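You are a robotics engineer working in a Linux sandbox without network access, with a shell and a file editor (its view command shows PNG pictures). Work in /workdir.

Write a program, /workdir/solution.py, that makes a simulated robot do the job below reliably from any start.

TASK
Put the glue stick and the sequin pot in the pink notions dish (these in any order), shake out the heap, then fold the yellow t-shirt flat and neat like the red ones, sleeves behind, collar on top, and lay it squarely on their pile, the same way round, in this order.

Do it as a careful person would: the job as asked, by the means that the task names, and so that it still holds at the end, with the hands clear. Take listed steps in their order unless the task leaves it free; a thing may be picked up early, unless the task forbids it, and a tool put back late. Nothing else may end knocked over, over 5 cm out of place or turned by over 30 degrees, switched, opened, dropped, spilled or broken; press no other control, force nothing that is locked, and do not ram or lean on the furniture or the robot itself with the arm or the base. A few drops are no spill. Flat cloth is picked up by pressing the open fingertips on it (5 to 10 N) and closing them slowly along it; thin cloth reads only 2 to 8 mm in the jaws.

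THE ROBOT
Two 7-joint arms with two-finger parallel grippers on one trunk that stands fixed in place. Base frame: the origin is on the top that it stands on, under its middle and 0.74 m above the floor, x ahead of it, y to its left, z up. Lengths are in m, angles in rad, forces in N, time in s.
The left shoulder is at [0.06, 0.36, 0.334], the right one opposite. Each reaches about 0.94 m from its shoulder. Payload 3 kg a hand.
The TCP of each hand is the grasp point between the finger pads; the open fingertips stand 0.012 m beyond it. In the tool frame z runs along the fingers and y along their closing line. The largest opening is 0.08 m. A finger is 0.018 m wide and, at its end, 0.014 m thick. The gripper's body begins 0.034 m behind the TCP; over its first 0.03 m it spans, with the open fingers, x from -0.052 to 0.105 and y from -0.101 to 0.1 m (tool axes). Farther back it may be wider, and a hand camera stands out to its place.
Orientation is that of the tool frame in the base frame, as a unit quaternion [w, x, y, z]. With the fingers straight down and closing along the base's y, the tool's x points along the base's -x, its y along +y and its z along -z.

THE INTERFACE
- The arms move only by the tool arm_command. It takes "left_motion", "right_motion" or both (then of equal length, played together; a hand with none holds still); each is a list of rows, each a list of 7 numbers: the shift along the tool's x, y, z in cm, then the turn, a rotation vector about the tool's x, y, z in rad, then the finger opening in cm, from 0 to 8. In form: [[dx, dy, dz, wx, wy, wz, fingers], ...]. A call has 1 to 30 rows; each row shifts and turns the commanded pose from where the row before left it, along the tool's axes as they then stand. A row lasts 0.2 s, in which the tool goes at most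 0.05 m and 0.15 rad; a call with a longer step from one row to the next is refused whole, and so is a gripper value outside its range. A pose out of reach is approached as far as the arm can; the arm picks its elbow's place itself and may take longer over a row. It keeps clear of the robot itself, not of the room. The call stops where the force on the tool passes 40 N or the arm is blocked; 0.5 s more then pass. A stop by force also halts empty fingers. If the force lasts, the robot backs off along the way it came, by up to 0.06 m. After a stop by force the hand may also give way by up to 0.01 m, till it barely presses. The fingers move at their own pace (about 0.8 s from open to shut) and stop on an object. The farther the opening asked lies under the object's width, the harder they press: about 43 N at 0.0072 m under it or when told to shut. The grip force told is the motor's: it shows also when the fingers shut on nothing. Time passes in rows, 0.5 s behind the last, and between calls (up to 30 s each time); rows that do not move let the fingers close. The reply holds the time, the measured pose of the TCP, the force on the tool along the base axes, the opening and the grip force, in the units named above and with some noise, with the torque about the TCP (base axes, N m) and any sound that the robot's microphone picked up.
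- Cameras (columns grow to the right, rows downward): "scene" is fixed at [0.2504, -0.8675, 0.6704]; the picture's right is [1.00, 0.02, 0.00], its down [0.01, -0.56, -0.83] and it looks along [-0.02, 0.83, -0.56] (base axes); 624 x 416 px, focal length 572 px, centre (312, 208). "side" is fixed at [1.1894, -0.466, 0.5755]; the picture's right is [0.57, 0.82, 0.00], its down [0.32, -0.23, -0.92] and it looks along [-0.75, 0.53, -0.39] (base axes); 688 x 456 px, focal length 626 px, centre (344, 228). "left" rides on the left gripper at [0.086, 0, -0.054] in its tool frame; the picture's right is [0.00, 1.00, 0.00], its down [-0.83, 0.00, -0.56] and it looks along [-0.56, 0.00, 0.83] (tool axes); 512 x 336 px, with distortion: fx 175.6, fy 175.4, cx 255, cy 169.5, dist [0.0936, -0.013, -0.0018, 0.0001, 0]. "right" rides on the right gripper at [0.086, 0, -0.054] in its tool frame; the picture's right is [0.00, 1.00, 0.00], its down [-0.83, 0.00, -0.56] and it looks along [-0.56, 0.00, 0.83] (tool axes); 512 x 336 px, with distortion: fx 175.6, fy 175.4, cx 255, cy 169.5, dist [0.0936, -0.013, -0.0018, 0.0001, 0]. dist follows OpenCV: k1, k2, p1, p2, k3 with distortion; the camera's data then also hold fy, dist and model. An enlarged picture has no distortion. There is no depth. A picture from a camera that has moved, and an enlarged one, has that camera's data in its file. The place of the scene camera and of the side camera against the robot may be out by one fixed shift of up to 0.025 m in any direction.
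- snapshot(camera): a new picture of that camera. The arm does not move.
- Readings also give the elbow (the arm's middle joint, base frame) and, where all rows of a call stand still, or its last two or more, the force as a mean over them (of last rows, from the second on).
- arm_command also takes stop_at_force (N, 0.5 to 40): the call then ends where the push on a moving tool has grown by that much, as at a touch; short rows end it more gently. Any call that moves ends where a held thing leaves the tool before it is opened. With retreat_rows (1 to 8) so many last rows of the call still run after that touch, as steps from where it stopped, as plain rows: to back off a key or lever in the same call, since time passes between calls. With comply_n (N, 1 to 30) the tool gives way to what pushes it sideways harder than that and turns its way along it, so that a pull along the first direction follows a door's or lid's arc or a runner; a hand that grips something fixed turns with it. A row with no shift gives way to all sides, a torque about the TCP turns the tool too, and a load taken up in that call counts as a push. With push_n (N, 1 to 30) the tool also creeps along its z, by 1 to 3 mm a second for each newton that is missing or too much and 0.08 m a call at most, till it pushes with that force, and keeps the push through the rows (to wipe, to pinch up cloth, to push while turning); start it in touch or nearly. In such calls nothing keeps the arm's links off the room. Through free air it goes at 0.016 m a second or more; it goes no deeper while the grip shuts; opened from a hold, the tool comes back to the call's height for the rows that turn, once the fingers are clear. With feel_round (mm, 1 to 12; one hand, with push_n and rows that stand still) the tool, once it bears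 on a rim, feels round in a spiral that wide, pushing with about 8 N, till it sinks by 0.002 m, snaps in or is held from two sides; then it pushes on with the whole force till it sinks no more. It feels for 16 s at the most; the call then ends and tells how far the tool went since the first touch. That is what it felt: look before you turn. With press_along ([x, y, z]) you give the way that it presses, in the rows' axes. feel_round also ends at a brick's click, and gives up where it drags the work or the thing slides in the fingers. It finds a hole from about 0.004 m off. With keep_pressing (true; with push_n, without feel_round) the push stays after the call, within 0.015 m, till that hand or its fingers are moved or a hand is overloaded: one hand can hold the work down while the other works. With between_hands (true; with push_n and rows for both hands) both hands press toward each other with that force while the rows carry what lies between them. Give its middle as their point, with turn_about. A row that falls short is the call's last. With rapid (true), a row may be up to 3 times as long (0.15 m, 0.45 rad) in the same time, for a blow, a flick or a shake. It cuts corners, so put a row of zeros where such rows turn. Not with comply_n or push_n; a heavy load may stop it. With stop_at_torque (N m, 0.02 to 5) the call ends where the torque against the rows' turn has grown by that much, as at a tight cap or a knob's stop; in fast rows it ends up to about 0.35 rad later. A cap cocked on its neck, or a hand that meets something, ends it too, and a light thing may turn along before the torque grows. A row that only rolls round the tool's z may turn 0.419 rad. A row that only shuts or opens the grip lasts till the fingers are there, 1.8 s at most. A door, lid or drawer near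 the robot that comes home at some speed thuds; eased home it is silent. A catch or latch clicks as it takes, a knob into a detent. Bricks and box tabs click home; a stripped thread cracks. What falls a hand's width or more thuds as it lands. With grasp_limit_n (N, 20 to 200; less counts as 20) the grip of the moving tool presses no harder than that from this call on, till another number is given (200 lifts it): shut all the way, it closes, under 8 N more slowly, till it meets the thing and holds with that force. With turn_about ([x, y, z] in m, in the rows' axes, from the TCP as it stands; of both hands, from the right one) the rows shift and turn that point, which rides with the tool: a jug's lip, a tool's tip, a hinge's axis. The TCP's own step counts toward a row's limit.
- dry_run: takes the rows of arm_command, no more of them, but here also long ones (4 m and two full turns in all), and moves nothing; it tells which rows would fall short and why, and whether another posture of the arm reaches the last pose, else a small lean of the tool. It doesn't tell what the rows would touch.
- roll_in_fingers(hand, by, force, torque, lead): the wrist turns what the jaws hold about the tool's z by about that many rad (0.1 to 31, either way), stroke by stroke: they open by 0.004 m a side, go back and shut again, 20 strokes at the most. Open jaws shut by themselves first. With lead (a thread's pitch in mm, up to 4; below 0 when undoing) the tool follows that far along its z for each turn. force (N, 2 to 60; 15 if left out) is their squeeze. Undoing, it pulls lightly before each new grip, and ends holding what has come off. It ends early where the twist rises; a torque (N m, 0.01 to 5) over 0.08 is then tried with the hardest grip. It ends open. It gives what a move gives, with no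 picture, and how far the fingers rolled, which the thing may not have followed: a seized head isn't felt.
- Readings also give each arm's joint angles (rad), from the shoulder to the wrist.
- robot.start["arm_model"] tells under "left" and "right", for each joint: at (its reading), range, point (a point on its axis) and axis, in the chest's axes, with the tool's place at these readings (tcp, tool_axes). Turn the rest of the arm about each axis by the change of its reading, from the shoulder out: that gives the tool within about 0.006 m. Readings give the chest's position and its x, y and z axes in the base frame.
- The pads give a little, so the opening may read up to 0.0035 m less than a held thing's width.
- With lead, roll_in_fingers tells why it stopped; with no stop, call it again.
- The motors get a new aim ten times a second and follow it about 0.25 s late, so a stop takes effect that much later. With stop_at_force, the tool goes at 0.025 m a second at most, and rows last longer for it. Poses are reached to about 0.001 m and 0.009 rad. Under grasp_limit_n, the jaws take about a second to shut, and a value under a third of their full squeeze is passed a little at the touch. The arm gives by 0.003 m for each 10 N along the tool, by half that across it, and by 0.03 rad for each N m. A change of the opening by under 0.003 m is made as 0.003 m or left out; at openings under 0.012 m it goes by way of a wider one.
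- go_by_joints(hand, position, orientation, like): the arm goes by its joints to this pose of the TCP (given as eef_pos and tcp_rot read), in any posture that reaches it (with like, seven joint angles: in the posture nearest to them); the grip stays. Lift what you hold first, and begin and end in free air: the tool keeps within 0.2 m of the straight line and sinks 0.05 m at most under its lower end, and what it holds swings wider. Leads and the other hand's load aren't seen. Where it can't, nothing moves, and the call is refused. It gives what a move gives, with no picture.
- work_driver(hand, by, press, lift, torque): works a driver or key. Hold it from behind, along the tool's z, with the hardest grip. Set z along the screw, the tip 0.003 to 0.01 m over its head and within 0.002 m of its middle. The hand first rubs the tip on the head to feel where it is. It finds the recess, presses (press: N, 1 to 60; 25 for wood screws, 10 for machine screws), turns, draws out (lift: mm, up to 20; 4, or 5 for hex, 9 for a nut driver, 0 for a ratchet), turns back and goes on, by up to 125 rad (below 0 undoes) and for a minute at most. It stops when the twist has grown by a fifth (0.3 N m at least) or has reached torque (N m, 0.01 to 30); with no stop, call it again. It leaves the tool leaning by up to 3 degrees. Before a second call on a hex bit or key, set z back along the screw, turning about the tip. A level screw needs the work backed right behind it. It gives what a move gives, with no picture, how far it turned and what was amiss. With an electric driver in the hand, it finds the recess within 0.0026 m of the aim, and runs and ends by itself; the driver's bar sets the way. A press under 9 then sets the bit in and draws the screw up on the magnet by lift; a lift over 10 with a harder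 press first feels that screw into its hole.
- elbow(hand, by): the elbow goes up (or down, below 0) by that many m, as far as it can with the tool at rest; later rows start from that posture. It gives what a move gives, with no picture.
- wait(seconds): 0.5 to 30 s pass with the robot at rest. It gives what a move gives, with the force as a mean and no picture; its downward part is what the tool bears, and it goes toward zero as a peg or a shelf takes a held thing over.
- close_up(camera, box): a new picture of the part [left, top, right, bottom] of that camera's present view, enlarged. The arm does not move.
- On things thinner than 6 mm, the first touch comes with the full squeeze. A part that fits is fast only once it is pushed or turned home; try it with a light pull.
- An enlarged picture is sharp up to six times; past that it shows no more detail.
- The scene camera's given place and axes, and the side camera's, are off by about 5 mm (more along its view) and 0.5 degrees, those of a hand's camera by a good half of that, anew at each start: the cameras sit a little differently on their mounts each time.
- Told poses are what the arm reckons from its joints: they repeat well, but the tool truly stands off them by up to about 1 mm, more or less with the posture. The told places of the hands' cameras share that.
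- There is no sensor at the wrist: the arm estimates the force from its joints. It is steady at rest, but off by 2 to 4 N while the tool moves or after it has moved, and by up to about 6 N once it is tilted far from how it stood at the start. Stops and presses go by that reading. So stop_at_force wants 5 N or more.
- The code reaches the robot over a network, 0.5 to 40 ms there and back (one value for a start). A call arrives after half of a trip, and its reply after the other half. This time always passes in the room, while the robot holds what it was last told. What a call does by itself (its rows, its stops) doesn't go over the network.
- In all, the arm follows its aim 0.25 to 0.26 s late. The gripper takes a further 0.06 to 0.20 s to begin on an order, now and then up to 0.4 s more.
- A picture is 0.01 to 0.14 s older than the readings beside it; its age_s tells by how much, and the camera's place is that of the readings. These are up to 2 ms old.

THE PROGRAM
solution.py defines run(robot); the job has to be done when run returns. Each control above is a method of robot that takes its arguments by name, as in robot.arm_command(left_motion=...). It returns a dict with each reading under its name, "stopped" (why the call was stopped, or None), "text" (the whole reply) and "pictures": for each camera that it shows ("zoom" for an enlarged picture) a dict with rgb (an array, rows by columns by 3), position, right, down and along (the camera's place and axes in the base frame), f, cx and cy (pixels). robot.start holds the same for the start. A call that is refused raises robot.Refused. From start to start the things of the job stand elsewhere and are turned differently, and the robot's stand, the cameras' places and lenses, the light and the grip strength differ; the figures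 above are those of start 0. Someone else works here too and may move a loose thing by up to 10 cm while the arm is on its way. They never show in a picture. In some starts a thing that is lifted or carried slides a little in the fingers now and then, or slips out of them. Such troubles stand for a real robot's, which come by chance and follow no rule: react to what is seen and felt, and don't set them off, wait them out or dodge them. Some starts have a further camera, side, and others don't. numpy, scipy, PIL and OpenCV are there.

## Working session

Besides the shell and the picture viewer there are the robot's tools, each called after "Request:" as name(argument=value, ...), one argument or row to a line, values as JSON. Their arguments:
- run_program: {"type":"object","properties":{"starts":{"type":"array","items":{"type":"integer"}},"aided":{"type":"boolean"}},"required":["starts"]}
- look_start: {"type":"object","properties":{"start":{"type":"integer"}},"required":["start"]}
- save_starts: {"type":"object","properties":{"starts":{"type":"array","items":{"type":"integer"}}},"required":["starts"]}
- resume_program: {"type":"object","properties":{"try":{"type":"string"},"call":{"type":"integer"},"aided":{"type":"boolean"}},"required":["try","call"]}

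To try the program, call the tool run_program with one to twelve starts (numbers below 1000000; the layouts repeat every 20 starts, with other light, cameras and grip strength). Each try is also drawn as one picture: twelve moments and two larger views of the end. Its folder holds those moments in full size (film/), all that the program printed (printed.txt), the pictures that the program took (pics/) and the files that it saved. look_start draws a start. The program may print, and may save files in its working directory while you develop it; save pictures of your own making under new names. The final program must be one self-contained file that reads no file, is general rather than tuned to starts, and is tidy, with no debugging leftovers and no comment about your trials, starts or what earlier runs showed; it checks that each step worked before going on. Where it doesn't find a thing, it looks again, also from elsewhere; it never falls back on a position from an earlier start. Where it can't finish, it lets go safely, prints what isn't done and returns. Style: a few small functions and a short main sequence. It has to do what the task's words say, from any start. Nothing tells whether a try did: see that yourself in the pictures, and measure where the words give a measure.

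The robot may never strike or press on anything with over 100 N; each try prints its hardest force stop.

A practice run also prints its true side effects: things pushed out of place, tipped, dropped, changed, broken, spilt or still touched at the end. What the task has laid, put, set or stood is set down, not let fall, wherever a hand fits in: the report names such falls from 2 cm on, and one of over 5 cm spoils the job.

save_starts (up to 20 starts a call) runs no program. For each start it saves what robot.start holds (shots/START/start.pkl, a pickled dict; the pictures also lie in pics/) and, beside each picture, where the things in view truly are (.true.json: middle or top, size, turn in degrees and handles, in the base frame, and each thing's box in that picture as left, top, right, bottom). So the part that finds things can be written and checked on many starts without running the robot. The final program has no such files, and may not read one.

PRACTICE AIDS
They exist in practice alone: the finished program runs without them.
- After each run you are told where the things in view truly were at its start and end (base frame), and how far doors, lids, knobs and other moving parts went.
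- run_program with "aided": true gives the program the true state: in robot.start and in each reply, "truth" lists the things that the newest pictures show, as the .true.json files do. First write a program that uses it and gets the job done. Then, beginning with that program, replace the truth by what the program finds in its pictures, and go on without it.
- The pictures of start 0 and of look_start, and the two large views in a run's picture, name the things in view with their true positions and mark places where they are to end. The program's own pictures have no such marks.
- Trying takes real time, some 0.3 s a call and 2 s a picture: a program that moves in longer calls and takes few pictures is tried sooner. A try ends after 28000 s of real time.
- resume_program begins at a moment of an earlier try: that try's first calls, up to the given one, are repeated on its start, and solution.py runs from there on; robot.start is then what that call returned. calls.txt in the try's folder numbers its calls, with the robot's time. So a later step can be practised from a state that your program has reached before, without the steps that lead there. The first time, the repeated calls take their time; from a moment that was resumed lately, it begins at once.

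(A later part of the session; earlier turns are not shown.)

View /workdir/dev/out/s.png

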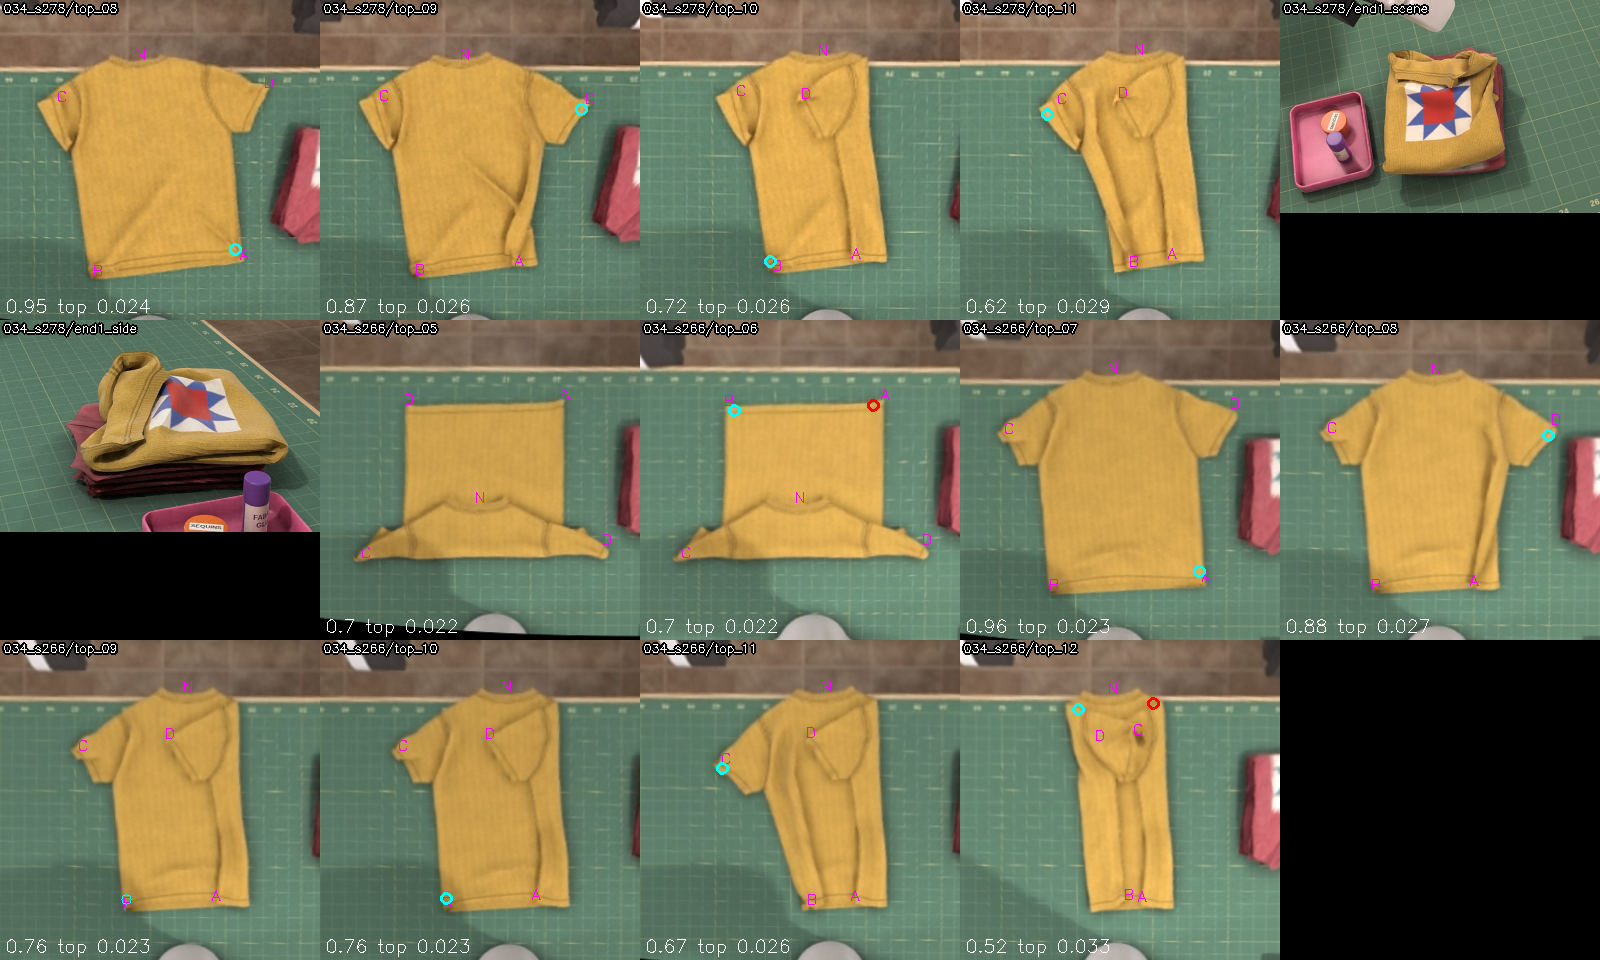

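```bash
cd /workdir && wc -l dev/main.py && sed -n 1,330p dev/main.py
```

```text
980 dev/main.py
"""Puts the sequin pot and the glue stick in the dish, shakes out the t-shirt, folds it and lays it on the pile.

The shirt is spread face down with its collar away from the robot and its sides are folded in. Both hands then
lift it by the shoulders and lay it on the pile, hem half first and chest on top.
"""
from collections import namedtuple

import cv2
import numpy as np
from scipy.spatial.transform import Rotation as Rot

LEFT, RIGHT = HANDS = ("left", "right")
SIDE = {LEFT: 1, RIGHT: -1}
SHOULDER = {LEFT: np.array([0.06, 0.36]), RIGHT: np.array([0.06, -0.36])}
SHOULDER_Z = 0.334
HAND_LENGTH, WRIST_OFFSET = 0.2104, 0.088
DOWN = Rot.from_quat([0, 1, 0, 0])
LEANS = np.array(sorted(np.arange(-0.9, 1.3, 0.005), key=abs))
TOUCH_Z = 0.0175
PARK = np.array([0.36, -0.5, 0.42])
SURVEY = np.array([(0.4, -0.05), (0.6, 0.4), (0.3, 0.3)])

GRID = 0.002
MAT_RGB = np.array([98, 130, 109])
BURNT_OUT = 290.0  # what a channel at its ceiling is taken to be
COLOURS = {  # hue from and to in degrees, least saturation
    "green": (90, 178, 0.12), "yellow": (31, 68, 0.45), "orange": (10, 28, 0.5), "red": (-12.5, 8, 0.33),
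    "pink": (-35, -12.5, 0.35), "purple": (-105, -62, 0.25)}

Notion = namedtuple("Notion", "name colour width height grip_z seat")
POT = Notion("sequin pot", "orange", 0.042, 0.030, 0.023, (0.01, -0.026))
GLUE = Notion("glue stick", "purple", 0.025, 0.072, 0.052, (0.014, 0.028))
DISH_FLOOR, DISH_RIM = 0.004, 0.028
PILE_TOP, PILE_HALF = 0.042, np.array([0.095, 0.115])
MOST_LIFTS, MOST_FOLDS = 30, 4
SPLAY = 0.3  # the left hand's lean that keeps the wrists apart when the hands work side by side
SHIRT_OUTLINE = [(0.05, 0), (0.16, 0), (0.19, 0.1), (0.05, 0.2), (0.19, 0.19), (0.21, 0.25), (0.245, 0.32), (0.06, 0.39)]
SHIRT_LENGTH, HEM_HALF, FOLD_HALF, HOLD_HALF = 0.42, 0.157, 0.095, 0.066


class Unfinished(Exception):
    """A step could not be done."""


# ---------------------------------------------------------------- geometry

def vec(*parts):
    return np.hstack(parts).astype(float)


def unit(v):
    return np.asarray(v, float) / max(np.linalg.norm(v), 1e-9)


def dist(a, b):
    return np.linalg.norm(np.subtract(a, b), axis=-1)


def normal(d):
    return vec(-d[1], d[0])


def angle(d):
    return float(np.arctan2(d[1], d[0]))


def heading(a):
    return vec(np.cos(a), np.sin(a))


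def near_angle(a, to, period=2 * np.pi):
    return to + (a - to + period / 2) % period - period / 2


def farthest(points, direction):
    """The middle of the points that lie farthest in a direction."""
    reach = points @ unit(direction)
    tip = points[np.argmax(reach)]
    return points[(reach > reach.max() - 0.003) & (dist(points, tip) < 0.02)].mean(0)


class Frame:
    """Axes on the table: `up` runs along a thing, `left` across it."""

    def __init__(self, origin, up):
        self.origin, self.up = np.asarray(origin, float), unit(up)
        self.left = normal(self.up)

    def at(self, left, up):
        return self.origin + left * self.left + up * self.up

    def local(self, points):
        return (points - self.origin) @ self.left, (points - self.origin) @ self.up

    def grid(self, half_width, half_length):
        return self.at(*np.mgrid[-half_width:half_width:GRID, -half_length:half_length:GRID].reshape(2, -1, 1))


def box_around(points):
    """The frame of the least rectangle round the points, `up` along its length, and its width and length."""
    centre, size, turn = cv2.minAreaRect((points * 1000).astype(np.float32))
    up = heading(np.radians(turn + (90 if size[1] > size[0] else 0)))
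    return Frame(np.array(centre) / 1000, up), min(size) / 1000, max(size) / 1000


def depth_inside(corners, points):
    """How far points lie inside a convex polygon whose corners run anticlockwise; below 0 is outside."""
    inward = [normal(unit(b - a)) for a, b in zip(corners, np.roll(corners, -1, 0))]
    return np.min([(points - a) @ n for a, n in zip(corners, inward)], axis=0)


def hull(points):
    return cv2.convexHull(points.astype(np.float32))[:, 0].astype(float)


# ---------------------------------------------------------------- arm poses
# A pose is a place, a yaw and a tilt: the way that the fingers lean from straight down, times the angle.

def azimuth(hand, p):
    return angle(p[:2] - SHOULDER[hand])


def in_reach(hand, p, tilts):
    """For each tilt, whether the wrist stays well within the arm's range."""
    lean = np.linalg.norm(tilts, axis=1, keepdims=True)
    along = np.c_[tilts * np.sinc(lean / np.pi), -np.cos(lean)]
    back = vec(SHOULDER[hand], SHOULDER_Z) - p + HAND_LENGTH * along
    axial = (back * along).sum(1)
    span = np.hypot(np.linalg.norm(np.cross(back, along), axis=1) - WRIST_OFFSET, axial)
    return (span > 0.245) & (span < 0.703) & (np.linalg.norm(back[:, :2], axis=1) > 0.19)


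def least_lean(hand, p, way):
    fits = in_reach(hand, p, np.outer(LEANS, way))
    return float(LEANS[np.argmax(fits)]) if fits.any() else None


def tilt_at(hand, p):
    """The least tilt toward or away from the shoulder with which the hand gets to p."""
    outward = heading(azimuth(hand, p))
    lean = least_lean(hand, p, outward)
    if lean is None:
        lean = 1.17 + p[2] - SHOULDER_Z if dist(p[:2], SHOULDER[hand]) > 0.4 else LEANS.min()
    return outward * lean


def tool_rotation(yaw, tilt):
    return Rot.from_rotvec([tilt[1], -tilt[0], 0]) * Rot.from_euler("z", yaw) * DOWN


def usable_yaw(hand, p, yaw):
    return near_angle(yaw, azimuth(hand, p) - 0.8 * SIDE[hand])


def grasp_pose(hand, p, yaw, either_way=True):
    """The yaw nearest to the given one, and a tilt about the closing line only, that reach p; or None."""
    for turn in sorted(np.arange(-1.5, 1.6, 0.15) if either_way else np.arange(-0.6, 0.7, 0.15), key=abs):
        way = heading(yaw + turn)
        lean = least_lean(hand, p, way)
        if lean is None:
            continue
        if not either_way:
            if -0.8 < lean < 0.5:
                return usable_yaw(hand, p, yaw + turn), way * lean
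        elif abs(lean) < 0.45:
            return near_angle(yaw + turn, azimuth(hand, p) - 0.4 * SIDE[hand], np.pi), way * lean
        elif abs(lean) < 0.95 and abs(way @ heading(azimuth(hand, p))) > 0.93:
            return usable_yaw(hand, p, angle(-way * lean)), way * lean  # the camera on the upper side
    return None


def pair(centre, across, half, z, splay=0.0):
    """Way points for two hands on either side of a centre, cameras outward; the left leans so the wrists are splayed."""
    points = {}
    for hand in (RIGHT, LEFT):
        p, inward = vec(centre + across * half * SIDE[hand], z), -across * SIDE[hand]
        tilt = tilt_at(hand, p)
        if splay and hand == LEFT:
            tilt = tilt + inward * max(0, max(0.1, splay - points[RIGHT][2] @ across) - tilt @ inward)
        points[hand] = (p, usable_yaw(hand, p, angle(inward)), tilt)
    return points


def together(*steps):
    return {hand: [step[hand] for step in steps] for hand in steps[0]}


def leg_rows(start, goal, step, turn):
    """Rows of one straight leg for each hand, none longer than step or turning farther than turn."""
    def sample(hand, shares):
        states = start[hand] + np.outer(shares, goal[hand] - start[hand])
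        turns = Rot.concatenate([tool_rotation(s[3], tilt_at(hand, s[:3]) + s[4:]) for s in states])
        back = turns[:-1].inv()
        return np.c_[100 * back.apply(np.diff(states[:, :3], axis=0)), (back * turns[1:]).as_rotvec()]

    def load(rows):
        return np.maximum(np.linalg.norm(rows[:, :3], axis=1) / (100 * step), np.linalg.norm(rows[:, 3:], axis=1) / turn)

    shares = np.linspace(0, 1, 25)
    total = np.r_[0, np.cumsum(np.max([load(sample(hand, shares)) for hand in start], axis=0) + 1e-6)]
    for count in range(int(np.ceil(total[-1])), 200):
        rows = {hand: sample(hand, np.interp(np.linspace(0, total[-1], count + 1), total, shares)) for hand in start}
        if all(load(r).max() < 1.03 for r in rows.values()):
            return {hand: r.tolist() for hand, r in rows.items()}
    raise Unfinished("a move is out of reach")


# ---------------------------------------------------------------- pictures

class View:
    """A hand camera's picture, white-balanced and redrawn as if the camera had looked straight down."""
    SIZE, SCALE = 720, 260

    def __init__(self, picture, gains):
        self.foot, self.height = np.array(picture["position"][:2]), picture["position"][2]
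        slopes = (np.indices((self.SIZE, self.SIZE)).transpose(1, 2, 0) - self.SIZE / 2) / self.SCALE
        rays = np.dstack([slopes, -np.ones(slopes.shape[:2])])
        depth = np.maximum(rays @ picture["along"], 1e-3)
        x, y = rays @ picture["right"] / depth, rays @ picture["down"] / depth
        k1, k2, p1, p2, k3 = picture.get("dist", np.zeros(5))
        r2 = np.minimum(x * x + y * y, 4)
        swell = 1 + k1 * r2 + k2 * r2 ** 2 + k3 * r2 ** 3
        u = (x * swell + 2 * p1 * x * y + p2 * (r2 + 2 * x * x)) * picture["f"] + picture["cx"]
        v = (y * swell + p1 * (r2 + 2 * y * y) + 2 * p2 * x * y) * picture.get("fy", picture["f"]) + picture["cy"]
        rgb = (np.where(picture["rgb"] < 252, picture["rgb"], BURNT_OUT) * gains / 255).astype(np.float32)
        self.rgb = cv2.remap(rgb, np.where(r2 < 4, u, -9).astype(np.float32), v.astype(np.float32), cv2.INTER_LINEAR)
        self.hsv = cv2.cvtColor(cv2.GaussianBlur(self.rgb, (0, 0), 0.9), cv2.COLOR_RGB2HSV)

    def cell(self, z):
        return (self.height - z) / self.SCALE

    def blobs(self, colour, z, least, join=0.0, thin=0.003):
        """The filled patches of a colour with at least that area, largest first, as points at height z."""
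        low, high, saturation = COLOURS[colour]
        hue = (self.hsv[..., 0] + 180) % 360 - 180
        mask = ((hue > low) & (hue < high) & (self.hsv[..., 1] > saturation) & (self.hsv[..., 2] > 0.1)).astype(np.uint8)
        for operation, size in ((cv2.MORPH_OPEN, thin), (cv2.MORPH_CLOSE, join)):
            width = int(size / self.cell(z) / 2) * 2 + 1
            mask = cv2.morphologyEx(mask, operation, cv2.getStructuringElement(cv2.MORPH_ELLIPSE, (width, width)))
        found = []
        for outline in cv2.findContours(mask, cv2.RETR_EXTERNAL, cv2.CHAIN_APPROX_SIMPLE)[0]:
            if cv2.contourArea(outline) * self.cell(z) ** 2 > least:
                patch = cv2.drawContours(np.zeros_like(mask), [outline], 0, 1, -1)
                found.append(self.foot + (np.argwhere(patch) - self.SIZE / 2) * self.cell(z))
        return sorted(found, key=len, reverse=True)

    def white(self, points, z):
        """Those of the points that show white."""
        rows, columns = np.clip(np.round((points - self.foot) / self.cell(z) + self.SIZE / 2), 0, self.SIZE - 1).astype(int).T
        return points[(self.hsv[rows, columns, 1] < 0.25) & (self.hsv[rows, columns, 2] > 0.5)]


def white_balance(rgb):
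    """Gains that give the cutting mat its own colour."""
    hue, saturation, _ = cv2.split(cv2.cvtColor(np.ascontiguousarray(rgb), cv2.COLOR_RGB2HSV))
    mat = (hue > 38) & (hue < 95) & (saturation > 25)
    return MAT_RGB / np.median(rgb[mat], axis=0) if mat.mean() > 0.05 else np.ones(3)


# ---------------------------------------------------------------- the robot

class Bot:
    """Moves the hands along way points and takes pictures with the left hand's camera."""

    def __init__(self, robot):
        self.robot, self.now = robot, robot.start
        self.opening = {hand: 8.0 for hand in HANDS}
        self.gains = None

    def place(self, hand):
        return np.array(self.now[hand + "_eef_pos"])

    def gap(self, hand):
        return self.now[hand + "_finger_gap"]

    def holds_cloth(self, hands):
        return all(self.gap(hand) > 0.0007 for hand in hands)

    def yaw_and_tilt(self, hand):
        rotation = Rot.from_quat(np.roll(self.now[hand + "_tcp_rot"], -1))
        along = rotation.apply([0, 0, 1])
        tilt = unit(along[:2]) * np.arccos(np.clip(-along[2], -1, 1))
        yaw = -(tool_rotation(0, tilt).inv() * rotation).as_rotvec()[2]
        return usable_yaw(hand, self.place(hand), yaw), tilt

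    def send(self, rows, **options):
        for first in range(0, len(next(iter(rows.values()))), 30):
            motions = {hand + "_motion": r[first:first + 30] for hand, r in rows.items()}
            self.now = self.robot.arm_command(**motions, **options)
            if self.now["stopped"]:
                return False
        return True

    def move(self, ways, step=0.048, rest=0, opening=None, **options):
        """Runs through each hand's list of (place, yaw, tilt). A yaw left out stays; a tilt left out is the least."""
        state, rows = {}, {hand: [] for hand in ways}
        for hand in ways:
            yaw, tilt = self.yaw_and_tilt(hand)
            state[hand] = vec(self.place(hand), yaw, tilt - tilt_at(hand, self.place(hand)))
            self.opening[hand] = self.opening[hand] if opening is None else float(opening)
        for k in range(max(map(len, ways.values()))):
            goal = dict(state)
            for hand in (hand for hand in ways if k < len(ways[hand])):
                p, yaw, tilt = (*ways[hand][k], None, None)[:3]
                goal[hand] = vec(p, state[hand][3] if yaw is None else yaw, (0, 0) if tilt is None else tilt - tilt_at(hand, p))
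            for hand, shifts in leg_rows(state, goal, step, 0.43 if options.get("rapid") else 0.145).items():
                rows[hand] += shifts
            state = goal
        return self.send({hand: [row + [self.opening[hand]] for row in rows[hand] + [[0] * 6] * rest] for hand in ways}, **options)

    def shift(self, hands, *offsets, **options):
        """Moves hands by offsets from where they are, turned as they are."""
        return self.move({h: [(self.place(h) + o, *self.yaw_and_tilt(h)) for o in offsets] for h in hands}, **options)

    def grip(self, hands, opening, **options):
        self.opening.update({hand: float(opening) for hand in hands})
        self.send({hand: [[0] * 6 + [float(opening)]] for hand in hands}, **options)

    def let_go(self, hands, opening, brush=(0, 0)):
        """Opens the fingers and rises; a brush sideways on the way lays down what stood between them."""
        self.grip(hands, opening)
        self.shift(hands, vec(brush, 0.002), vec(brush, 0.09))

    def raised(self, hand, z):
        p = self.place(hand)
        return (vec(p[:2], max(p[2], z)), *self.yaw_and_tilt(hand))

    def travel(self, hand, p, yaw, tilt, opening=8):
        """Takes an empty hand through free air to a pose, and undoes any sideways drift of its elbow."""
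        self.move({hand: [self.raised(hand, 0.16), (p, yaw, tilt)]}, opening=opening)
```

```bash
cd /workdir && sed -n 330,680p dev/main.py
```

```text
        self.move({hand: [self.raised(hand, 0.16), (p, yaw, tilt)]}, opening=opening)
        if dist(self.place(hand), p) > 0.05:  # it could not rise leaning as it was
            self.move({hand: [(self.raised(hand, 0.16)[0],), (p, yaw, tilt)]})
        joints = list(self.now[hand + "_joint angles"])
        if dist(self.place(hand), p) > 0.05 or (p[2] > 0.4 and abs(joints[2]) > 0.45):
            joints[0], joints[2], joints[4] = -SIDE[hand] * azimuth(hand, p), 0, 0
            orientation = np.roll(tool_rotation(yaw, tilt).as_quat(), 1)
            try:
                self.now = self.robot.go_by_joints(hand=hand, position=list(p), orientation=list(orientation), like=joints)
            except self.robot.Refused:
                pass

    def park_right(self):
        if dist(self.place(RIGHT), PARK) > 0.05:
            self.travel(RIGHT, PARK, 0.3, vec(0, 0))

    def snap(self):
        picture = self.robot.snapshot(camera=LEFT)["pictures"][LEFT]
        if self.gains is None:
            self.gains = white_balance(picture["rgb"])
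        return View(picture, self.gains)

    def look(self, centre, z=0.47, lead=-0.035, opening=8):
        """A view from above the centre, or from as near to it as the left arm gets."""
        self.park_right()
        outward = heading(azimuth(LEFT, centre))
        p, tilt = vec(SHOULDER[LEFT] + outward * max(dist(centre, SHOULDER[LEFT]) + lead, 0.3), z), -0.3 * outward
        while not in_reach(LEFT, p, tilt[None])[0] or dist(p[:2], SHOULDER[RIGHT]) < 0.29:
            p[:2] -= 0.01 * outward
        self.travel(LEFT, p, angle(outward), tilt, opening)
        return self.snap()

    def search(self, find, what, near=None, **options):
        """Looks near a place and then over the whole table till `find` makes something of a view."""
        stands = ([] if near is None else [(near, options)]) + [(centre, {"z": z}) for z in (0.5, 0.32) for centre in SURVEY]
        for centre, how in stands:
            found = find(self.look(centre, **how))
            if found is not None:
                return found
        raise Unfinished("the %s is not to be seen" % what)


# ---------------------------------------------------------------- the table and what stands on it

def find_mat(bot):
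    """The corners of the cutting mat, as far as the hand sees it."""
    patches = [view.blobs("green", 0, 0.1, thin=0.012)[:1] for view in (bot.look(centre, z=0.5) for centre in SURVEY)]
    if not any(patches):
        raise Unfinished("the table is not to be seen")
    corners = hull(np.vstack(sum(patches, [])))
    return cv2.approxPolyDP(corners.astype(np.float32), 0.008, True)[:, 0].astype(float)


def see_dish(view):
    """The dish's frame, with `left` pointing away from the right arm's foot."""
    for points in view.blobs("pink", DISH_RIM, 0.004, join=0.01):
        dish, width, length = box_around(points)
        if 0.105 < width < 0.14 and 0.135 < length < 0.17:
            return Frame(dish.origin, dish.up * np.sign(dish.left @ (dish.origin - SHOULDER[RIGHT])))
    return None


def see_pile(view):
    """The pile's frame, with `up` toward the collars: away from the print."""
    for points in view.blobs("red", PILE_TOP - 0.006, 0.012, join=0.01):
        box, width, length = box_around(points)
        ground = view.white(box.grid(0.075, 0.075), PILE_TOP)
        if 0.165 < width < 0.225 and 0.195 < length < 0.265 and len(ground) * GRID ** 2 > 0.001:
            away = box.origin - ground.mean(0)
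            return Frame(box.origin, max((box.up, -box.up, box.left, -box.left), key=lambda axis: axis @ away))
    return None


def off_pile_by(pile, points):
    """How far points lie outside the pile's edges; below 0 is on it."""
    return (np.abs(pile.local(points)).T - PILE_HALF).max(-1)


def find_from_above(bot, see, what, near=None):
    """Finds a thing with a frame and measures it again with the camera right above it."""
    frame = bot.search(see, what, near, z=0.36, lead=0.066)
    if near is None or dist(frame.origin, near) > 0.03:
        frame = see(bot.look(frame.origin, z=0.36, lead=0.066)) or frame
    return frame


# ---------------------------------------------------------------- the notions

def see_notion(view, notion, mat):
    """The points that the thing covers at half its height."""
    for points in view.blobs(notion.colour, notion.height / 2, 0.00018, join=0.04, thin=0.004):
        _, width, length = box_around(points)
        if 0.6 * notion.width < width < 2 * notion.width and length < 0.14 and depth_inside(mat, points.mean(0)) > 0:
            return points
    return None


def locate(bot, notion, mat, near):
    """Where the thing is, seen from right above, and the way that it lies if it is not standing."""
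    for _ in range(4):
        points = bot.search(lambda view: see_notion(view, notion, mat), notion.name, near, z=0.24, lead=0.066)
        box, width, length = box_around(points)
        settled, near = near is not None and dist(box.origin, near) < 0.015, box.origin
        if settled:
            break
    return box.origin, box.up if notion is GLUE and length > 0.058 and length > 2 * width else None


def take(bot, notion, mat, spot, lying):
    """Grips and lifts the thing; gives the height of the grip, or None if it was not there to be had."""
    z = 0.016 if lying is not None else notion.grip_z
    pose = grasp_pose(LEFT, vec(spot, z), azimuth(LEFT, spot) if lying is None else angle(lying))
    if pose is None:
        pose = azimuth(LEFT, spot) - np.pi, tilt_at(LEFT, vec(spot, z))
    yaw, tilt = pose
    above = vec(spot, z) - 0.075 * tool_rotation(yaw, tilt).apply([0, 0, 1])
    bot.move({LEFT: [(above + vec(0, 0, 0.05), yaw, tilt), (above, yaw, tilt)]}, opening=7.5)
    points = see_notion(bot.snap(), notion, mat)
    if points is None or dist(box_around(points)[0].origin, spot) > 0.025:
        return None
    if bot.move({LEFT: [(vec(spot, z), yaw, tilt)]}, stop_at_force=12):
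        bot.grip([LEFT], 0, grasp_limit_n=25)
    if not 0.6 * notion.width < bot.gap(LEFT) < notion.width + 0.008:
        bot.let_go([LEFT], 7.5)
        return None
    bot.move({LEFT: [(above, yaw, tilt)]})
    return z


def over_seat(dish, notion, z, room):
    """The way point over the thing's seat in the dish, leaning so that the wrist has that much room from the right arm."""
    p = vec(dish.at(*notion.seat), z)
    to_foot = SHOULDER[RIGHT] - p[:2]
    lean = max(0, room - np.linalg.norm(to_foot)) / HAND_LENGTH
    return p, usable_yaw(LEFT, p, angle(-dish.left)), tilt_at(LEFT, p) + lean * unit(to_foot)


def set_in_dish(bot, notion, dish, grip_z):
    """Carries the thing over the table to its seat in the dish, and lets go once it is down."""
    high, low = grip_z + 0.135, grip_z + DISH_FLOOR + 0.001
    inward = vec(SHOULDER[LEFT] + 0.5 * heading(azimuth(LEFT, bot.place(LEFT))), high)
    bot.move({LEFT: [bot.raised(LEFT, high), (inward,)]})
    for room in (0.195, 0.22, 0.25):
        bot.move({LEFT: [over_seat(dish, notion, high, room)]})
        if bot.gap(LEFT) < 0.01:
            return
        now = see_dish(bot.snap())
        dish = now if now and dist(now.origin, dish.origin) > 0.015 else dish
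        bot.move({LEFT: [over_seat(dish, notion, z, room) for z in (high, low + 0.04)]})
        bot.move({LEFT: [over_seat(dish, notion, low, room)]}, stop_at_force=7)
        if bot.place(LEFT)[2] < low + (0.035 if bot.now["stopped"] else 0.008):
            bot.let_go([LEFT], 100 * bot.gap(LEFT) + 1.0)
            return
    raise Unfinished("the hand does not get down into the dish")


def put_in_dish(bot, notion, mat):
    dish, spot = find_from_above(bot, see_dish, "dish"), None
    for _ in range(7):
        spot, lying = locate(bot, notion, mat, spot)
        if dist(spot, dish.origin) < 0.2:
            dish = find_from_above(bot, see_dish, "dish", dish.origin)
            if np.all(np.abs(dish.local(spot)) < (0.048, 0.063)):
                return
        grip_z = take(bot, notion, mat, spot, lying)
        if grip_z is not None:
            set_in_dish(bot, notion, dish, grip_z)
            spot = dish.at(*notion.seat)
    raise Unfinished("the %s could not be put in the dish" % notion.name)


# ---------------------------------------------------------------- seeing the shirt

Cloth = namedtuple("Cloth", "points print_area")


def see_shirt(view, pile, z=0.005):
    """The points that the shirt covers, and how much of its print's white ground shows."""
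    parts = view.blobs("yellow", z, 0.0012, thin=0.007)
    parts = [p for p in parts if len(p) * view.cell(z) ** 2 > 0.006 or dist(p.mean(0), pile.origin) > 0.13]
    if not parts or len(parts[0]) * view.cell(z) ** 2 < 0.008:
        return None
    points = np.vstack([p for p in parts if dist(p.mean(0), parts[0].mean(0)) < 0.3])
    return Cloth(points, len(view.white(points, z)) * view.cell(z) ** 2)


def find_shirt(bot, pile, near):
    """The shirt's points, from a view that shows all of it."""
    for _ in range(3):
        cloth = bot.search(lambda view: see_shirt(view, pile), "t-shirt", near)
        if dist(cloth.points, near).max() < 0.35:
            break
        near = box_around(cloth.points)[0].origin
    return cloth


def edges(frame, points, heights):
    """The right and left edge of the cloth at each height along the frame; nan where there is none."""
    left, up = frame.local(points)
    rows = [left[np.abs(up - h) < 0.004] for h in heights]
    return np.array([(row.min(), row.max()) if len(row) else (np.nan, np.nan) for row in rows]).T


def find_hem(points):
    """The shirt's frame, from the middle of its hem toward the collar, if the lower body lies open; else None."""
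    cell, size = 0.005, 170
    shape = np.full((50, 77), -1.0, np.float32)
    shape[:9, :], shape[:, :9], shape[:, -9:] = 0, 0, 0
    shape[9:, 9:-9] = 1 / (41 * 59)
    rim = np.ones(shape.shape, bool)
    rim[5:, 5:-5] = False
    shape[rim] = -1 / rim.sum()
    best = (0, None)
    for turn in np.radians(np.arange(0, 360, 3)):
        frame = Frame(points.mean(0), heading(turn))
        left, up = np.clip(np.array(frame.local(points)) / cell + size / 2, 0, size - 1).astype(int)
        mask = np.zeros((size, size), np.float32)
        mask[up, left] = 1
        _, score, _, (col, row) = cv2.minMaxLoc(cv2.matchTemplate(mask, shape, cv2.TM_CCORR))
        if score > best[0]:
            best = score, Frame(frame.at((col + 38.5 - size / 2) * cell, (row + 8 - size / 2) * cell), frame.up)
    if best[0] < 0.88:
        return None
    frame, heights = best[1], np.arange(0.05, 0.21, 0.02)
    slope, offset = np.polyfit(heights, edges(frame, points, heights).mean(0), 1)
    frame = Frame(frame.at(offset, 0), frame.up + slope * frame.left)
    hem = edges(Frame(frame.origin, -frame.left), points, np.arange(-0.12, 0.13, 0.02))[0]
    frame = Frame(frame.at(0, np.median(hem)), frame.up)
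    sides = np.abs(edges(frame, points, np.arange(0.03, 0.19, 0.02)))
    return frame if np.all(np.abs(sides - HEM_HALF) < 0.016) and np.all(np.abs(hem - np.median(hem)) < 0.022) else None


def sleeve_tip(shirt, points, side):
    return farthest(points[shirt.local(points)[1] > 0.2], side * shirt.left + 0.3 * shirt.up)


def upper_edge(frame, points, places):
    """How far up the cloth reaches at each place across the frame; nan where there is none."""
    return edges(Frame(frame.origin, -frame.left), points, np.negative(places))[1]


def lies_flat(shirt, points):
    """Whether the body is open to its full width and length and both sleeves show."""
    right, left = edges(shirt, points, np.arange(0.04, 0.22, 0.02))
    across, collar = shirt.local(points)[0], upper_edge(shirt, points, [0])[0]
    return bool(np.all(np.abs(left - right - 2 * HEM_HALF) < 0.022) and abs(collar - SHIRT_LENGTH) < 0.025
                and min(across.max(), -across.min()) > 0.177)


# ---------------------------------------------------------------- shaking out and spreading

def site_cost(hems, axes, mat, pile):
    """For each place of the hem, how badly a shirt would lie there for the mat, the pile and the arms."""
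    def away(hand, left, up):
        return dist(hems + axes.at(left, up), SHOULDER[hand])

    outline = [hems + axes.at(side * left, up) for side in (1, -1) for left, up in SHIRT_OUTLINE]
    on_mat = np.min([depth_inside(mat, p) for p in outline], axis=0)
    off_pile = np.min([off_pile_by(pile, p) for p in outline], axis=0)
    off_foot = np.min([away(LEFT, left, 0) for left in np.linspace(-HEM_HALF, HEM_HALF, 7)], axis=0)
    lacks = [(1000, -on_mat), (1, 0.06 - on_mat), (1000, 0.015 - off_pile), (1, 0.06 - off_pile),
             (100, 0.18 - off_foot), (1, 0.27 - off_foot), (3, 0.27 - away(LEFT, -HEM_HALF, 0)),
             (3, away(RIGHT, -HEM_HALF, 0) - 0.72), (2, away(RIGHT, -HOLD_HALF, 0.4) - 0.78),
             (1, away(LEFT, 0.24, 0.33) - 0.76)]
    return sum(weight * np.maximum(lack, 0) ** 2 for weight, lack in lacks) + 0.002 * (angle(axes.up) + 0.25) ** 2


def choose_site(mat, pile):
    """Where the shirt is best spread: on the mat, off the pile and within reach of both hands."""
    hems = np.mgrid[0.2:0.55:0.005, 0.25:0.55:0.005].reshape(2, -1).T
    turns = np.radians(np.arange(-40, 31, 2.5))
    costs = np.array([site_cost(hems, Frame((0, 0), heading(turn)), mat, pile) for turn in turns])
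    turn, hem = np.unravel_index(np.argmin(costs), costs.shape)
    return Frame(hems[hem], heading(turns[turn]))


def touch_height(tilt):
    """The height of the TCP at which the fingertips meet flat cloth."""
    lean = np.linalg.norm(tilt)
    return TOUCH_Z + 0.008 * np.sin(lean) - 0.012 * (1 - np.cos(lean))


def press_on(bot, poses, opening, raised):
    """Sets the open fingertips on the cloth with about 7 N; on cloth that is raised off the table it feels its way."""
    ways, lowest = {}, {}
    for hand, (spot, yaw, tilt) in poses.items():
        touch, apart = touch_height(tilt), heading(yaw) * -0.04 * (len(poses) > 1)
        ways[hand] = [(vec(spot + apart, touch + 0.12), yaw, tilt)]
        ways[hand] += [(vec(spot, touch + up), yaw, tilt) for up in ((0.1,) if raised else (0.035, 0.008, 0))]
        lowest[hand] = touch - 0.003 + 0.002 * np.linalg.norm(tilt)
    if not bot.move(ways, opening=opening) or any(dist(bot.place(hand), ways[hand][-1][0]) > 0.015 for hand in poses):
        return False
    if raised:
        bot.shift(poses, vec(0, 0, -0.1), stop_at_force=6)
    for _ in range(4):
        press = {hand: min((7 - bot.now[hand + "_wrist_force"][2]) * 0.04, 100 * (bot.place(hand)[2] - lowest[hand]))
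                 for hand in poses}
        if max(map(abs, press.values())) < 0.09:
            break
        bot.send({hand: [[0, 0, float(np.clip(press[hand], -0.3, 0.18)), 0, 0, 0, opening]] for hand in poses})
    return True


def pinch(bot, poses, opening, raised=False):
    """Pinches up the cloth, or lets go again if a hand gets none. poses: for each hand (spot, yaw, tilt)."""
    if press_on(bot, poses, opening, raised):
        bot.grip(poses, 0, grasp_limit_n=200)
        if bot.holds_cloth(poses):
            return True
    bot.shift(poses, vec(0, 0, 0.004))
    bot.let_go(poses, opening)
    return False


def pinch_left(bot, spot, closing, opening, raised=False):
    pose = grasp_pose(LEFT, vec(spot, TOUCH_Z), angle(normal(closing)))
    return pose is not None and pinch(bot, {LEFT: (spot, *pose)}, opening, raised)


def trail(bot, ways, step):
    """Lays held cloth down along the ways, to their ends even if the move is cut short; tells whether all held."""
    bot.move(ways, step=step)
    for _ in range(2):
        if any(dist(bot.place(hand), way[-1][0]) > 0.02 for hand, way in ways.items()):
            bot.move({hand: way[-1:] for hand, way in ways.items()}, step=step)
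    return bot.holds_cloth(ways)


def two_hand_poses(spots, splay=0.0):
    """Pinch poses for both hands, closing across the line between them; None if one is out of reach."""
    across, poses = unit(spots[LEFT] - spots[RIGHT]), {}
    for hand, spot in spots.items():
        pose = grasp_pose(hand, vec(spot, TOUCH_Z), angle(-across * SIDE[hand]), either_way=False)
        if pose is None:
            return None
        yaw, tilt = pose
        if hand == LEFT and np.linalg.norm(tilt) < splay:
            tilt = heading(yaw) * splay
        poses[hand] = (spot, yaw, tilt)
    return poses


def shake(bot, hands):
    up, down = vec(0, 0, 0.02), vec(0, 0, -0.1)
    ways = {hand: [(bot.place(hand) + offset,) for offset in (down, down, up, up) * 2] for hand in hands}
    bot.move(ways, step=0.14, rest=2, rapid=True)


def inside_tip(points, tip, depth):
    """A spot to pinch inside a tip of the cloth, and the way from the tip into the cloth."""
    inward = unit(points[dist(points, tip) < 0.05].mean(0) - tip)
```

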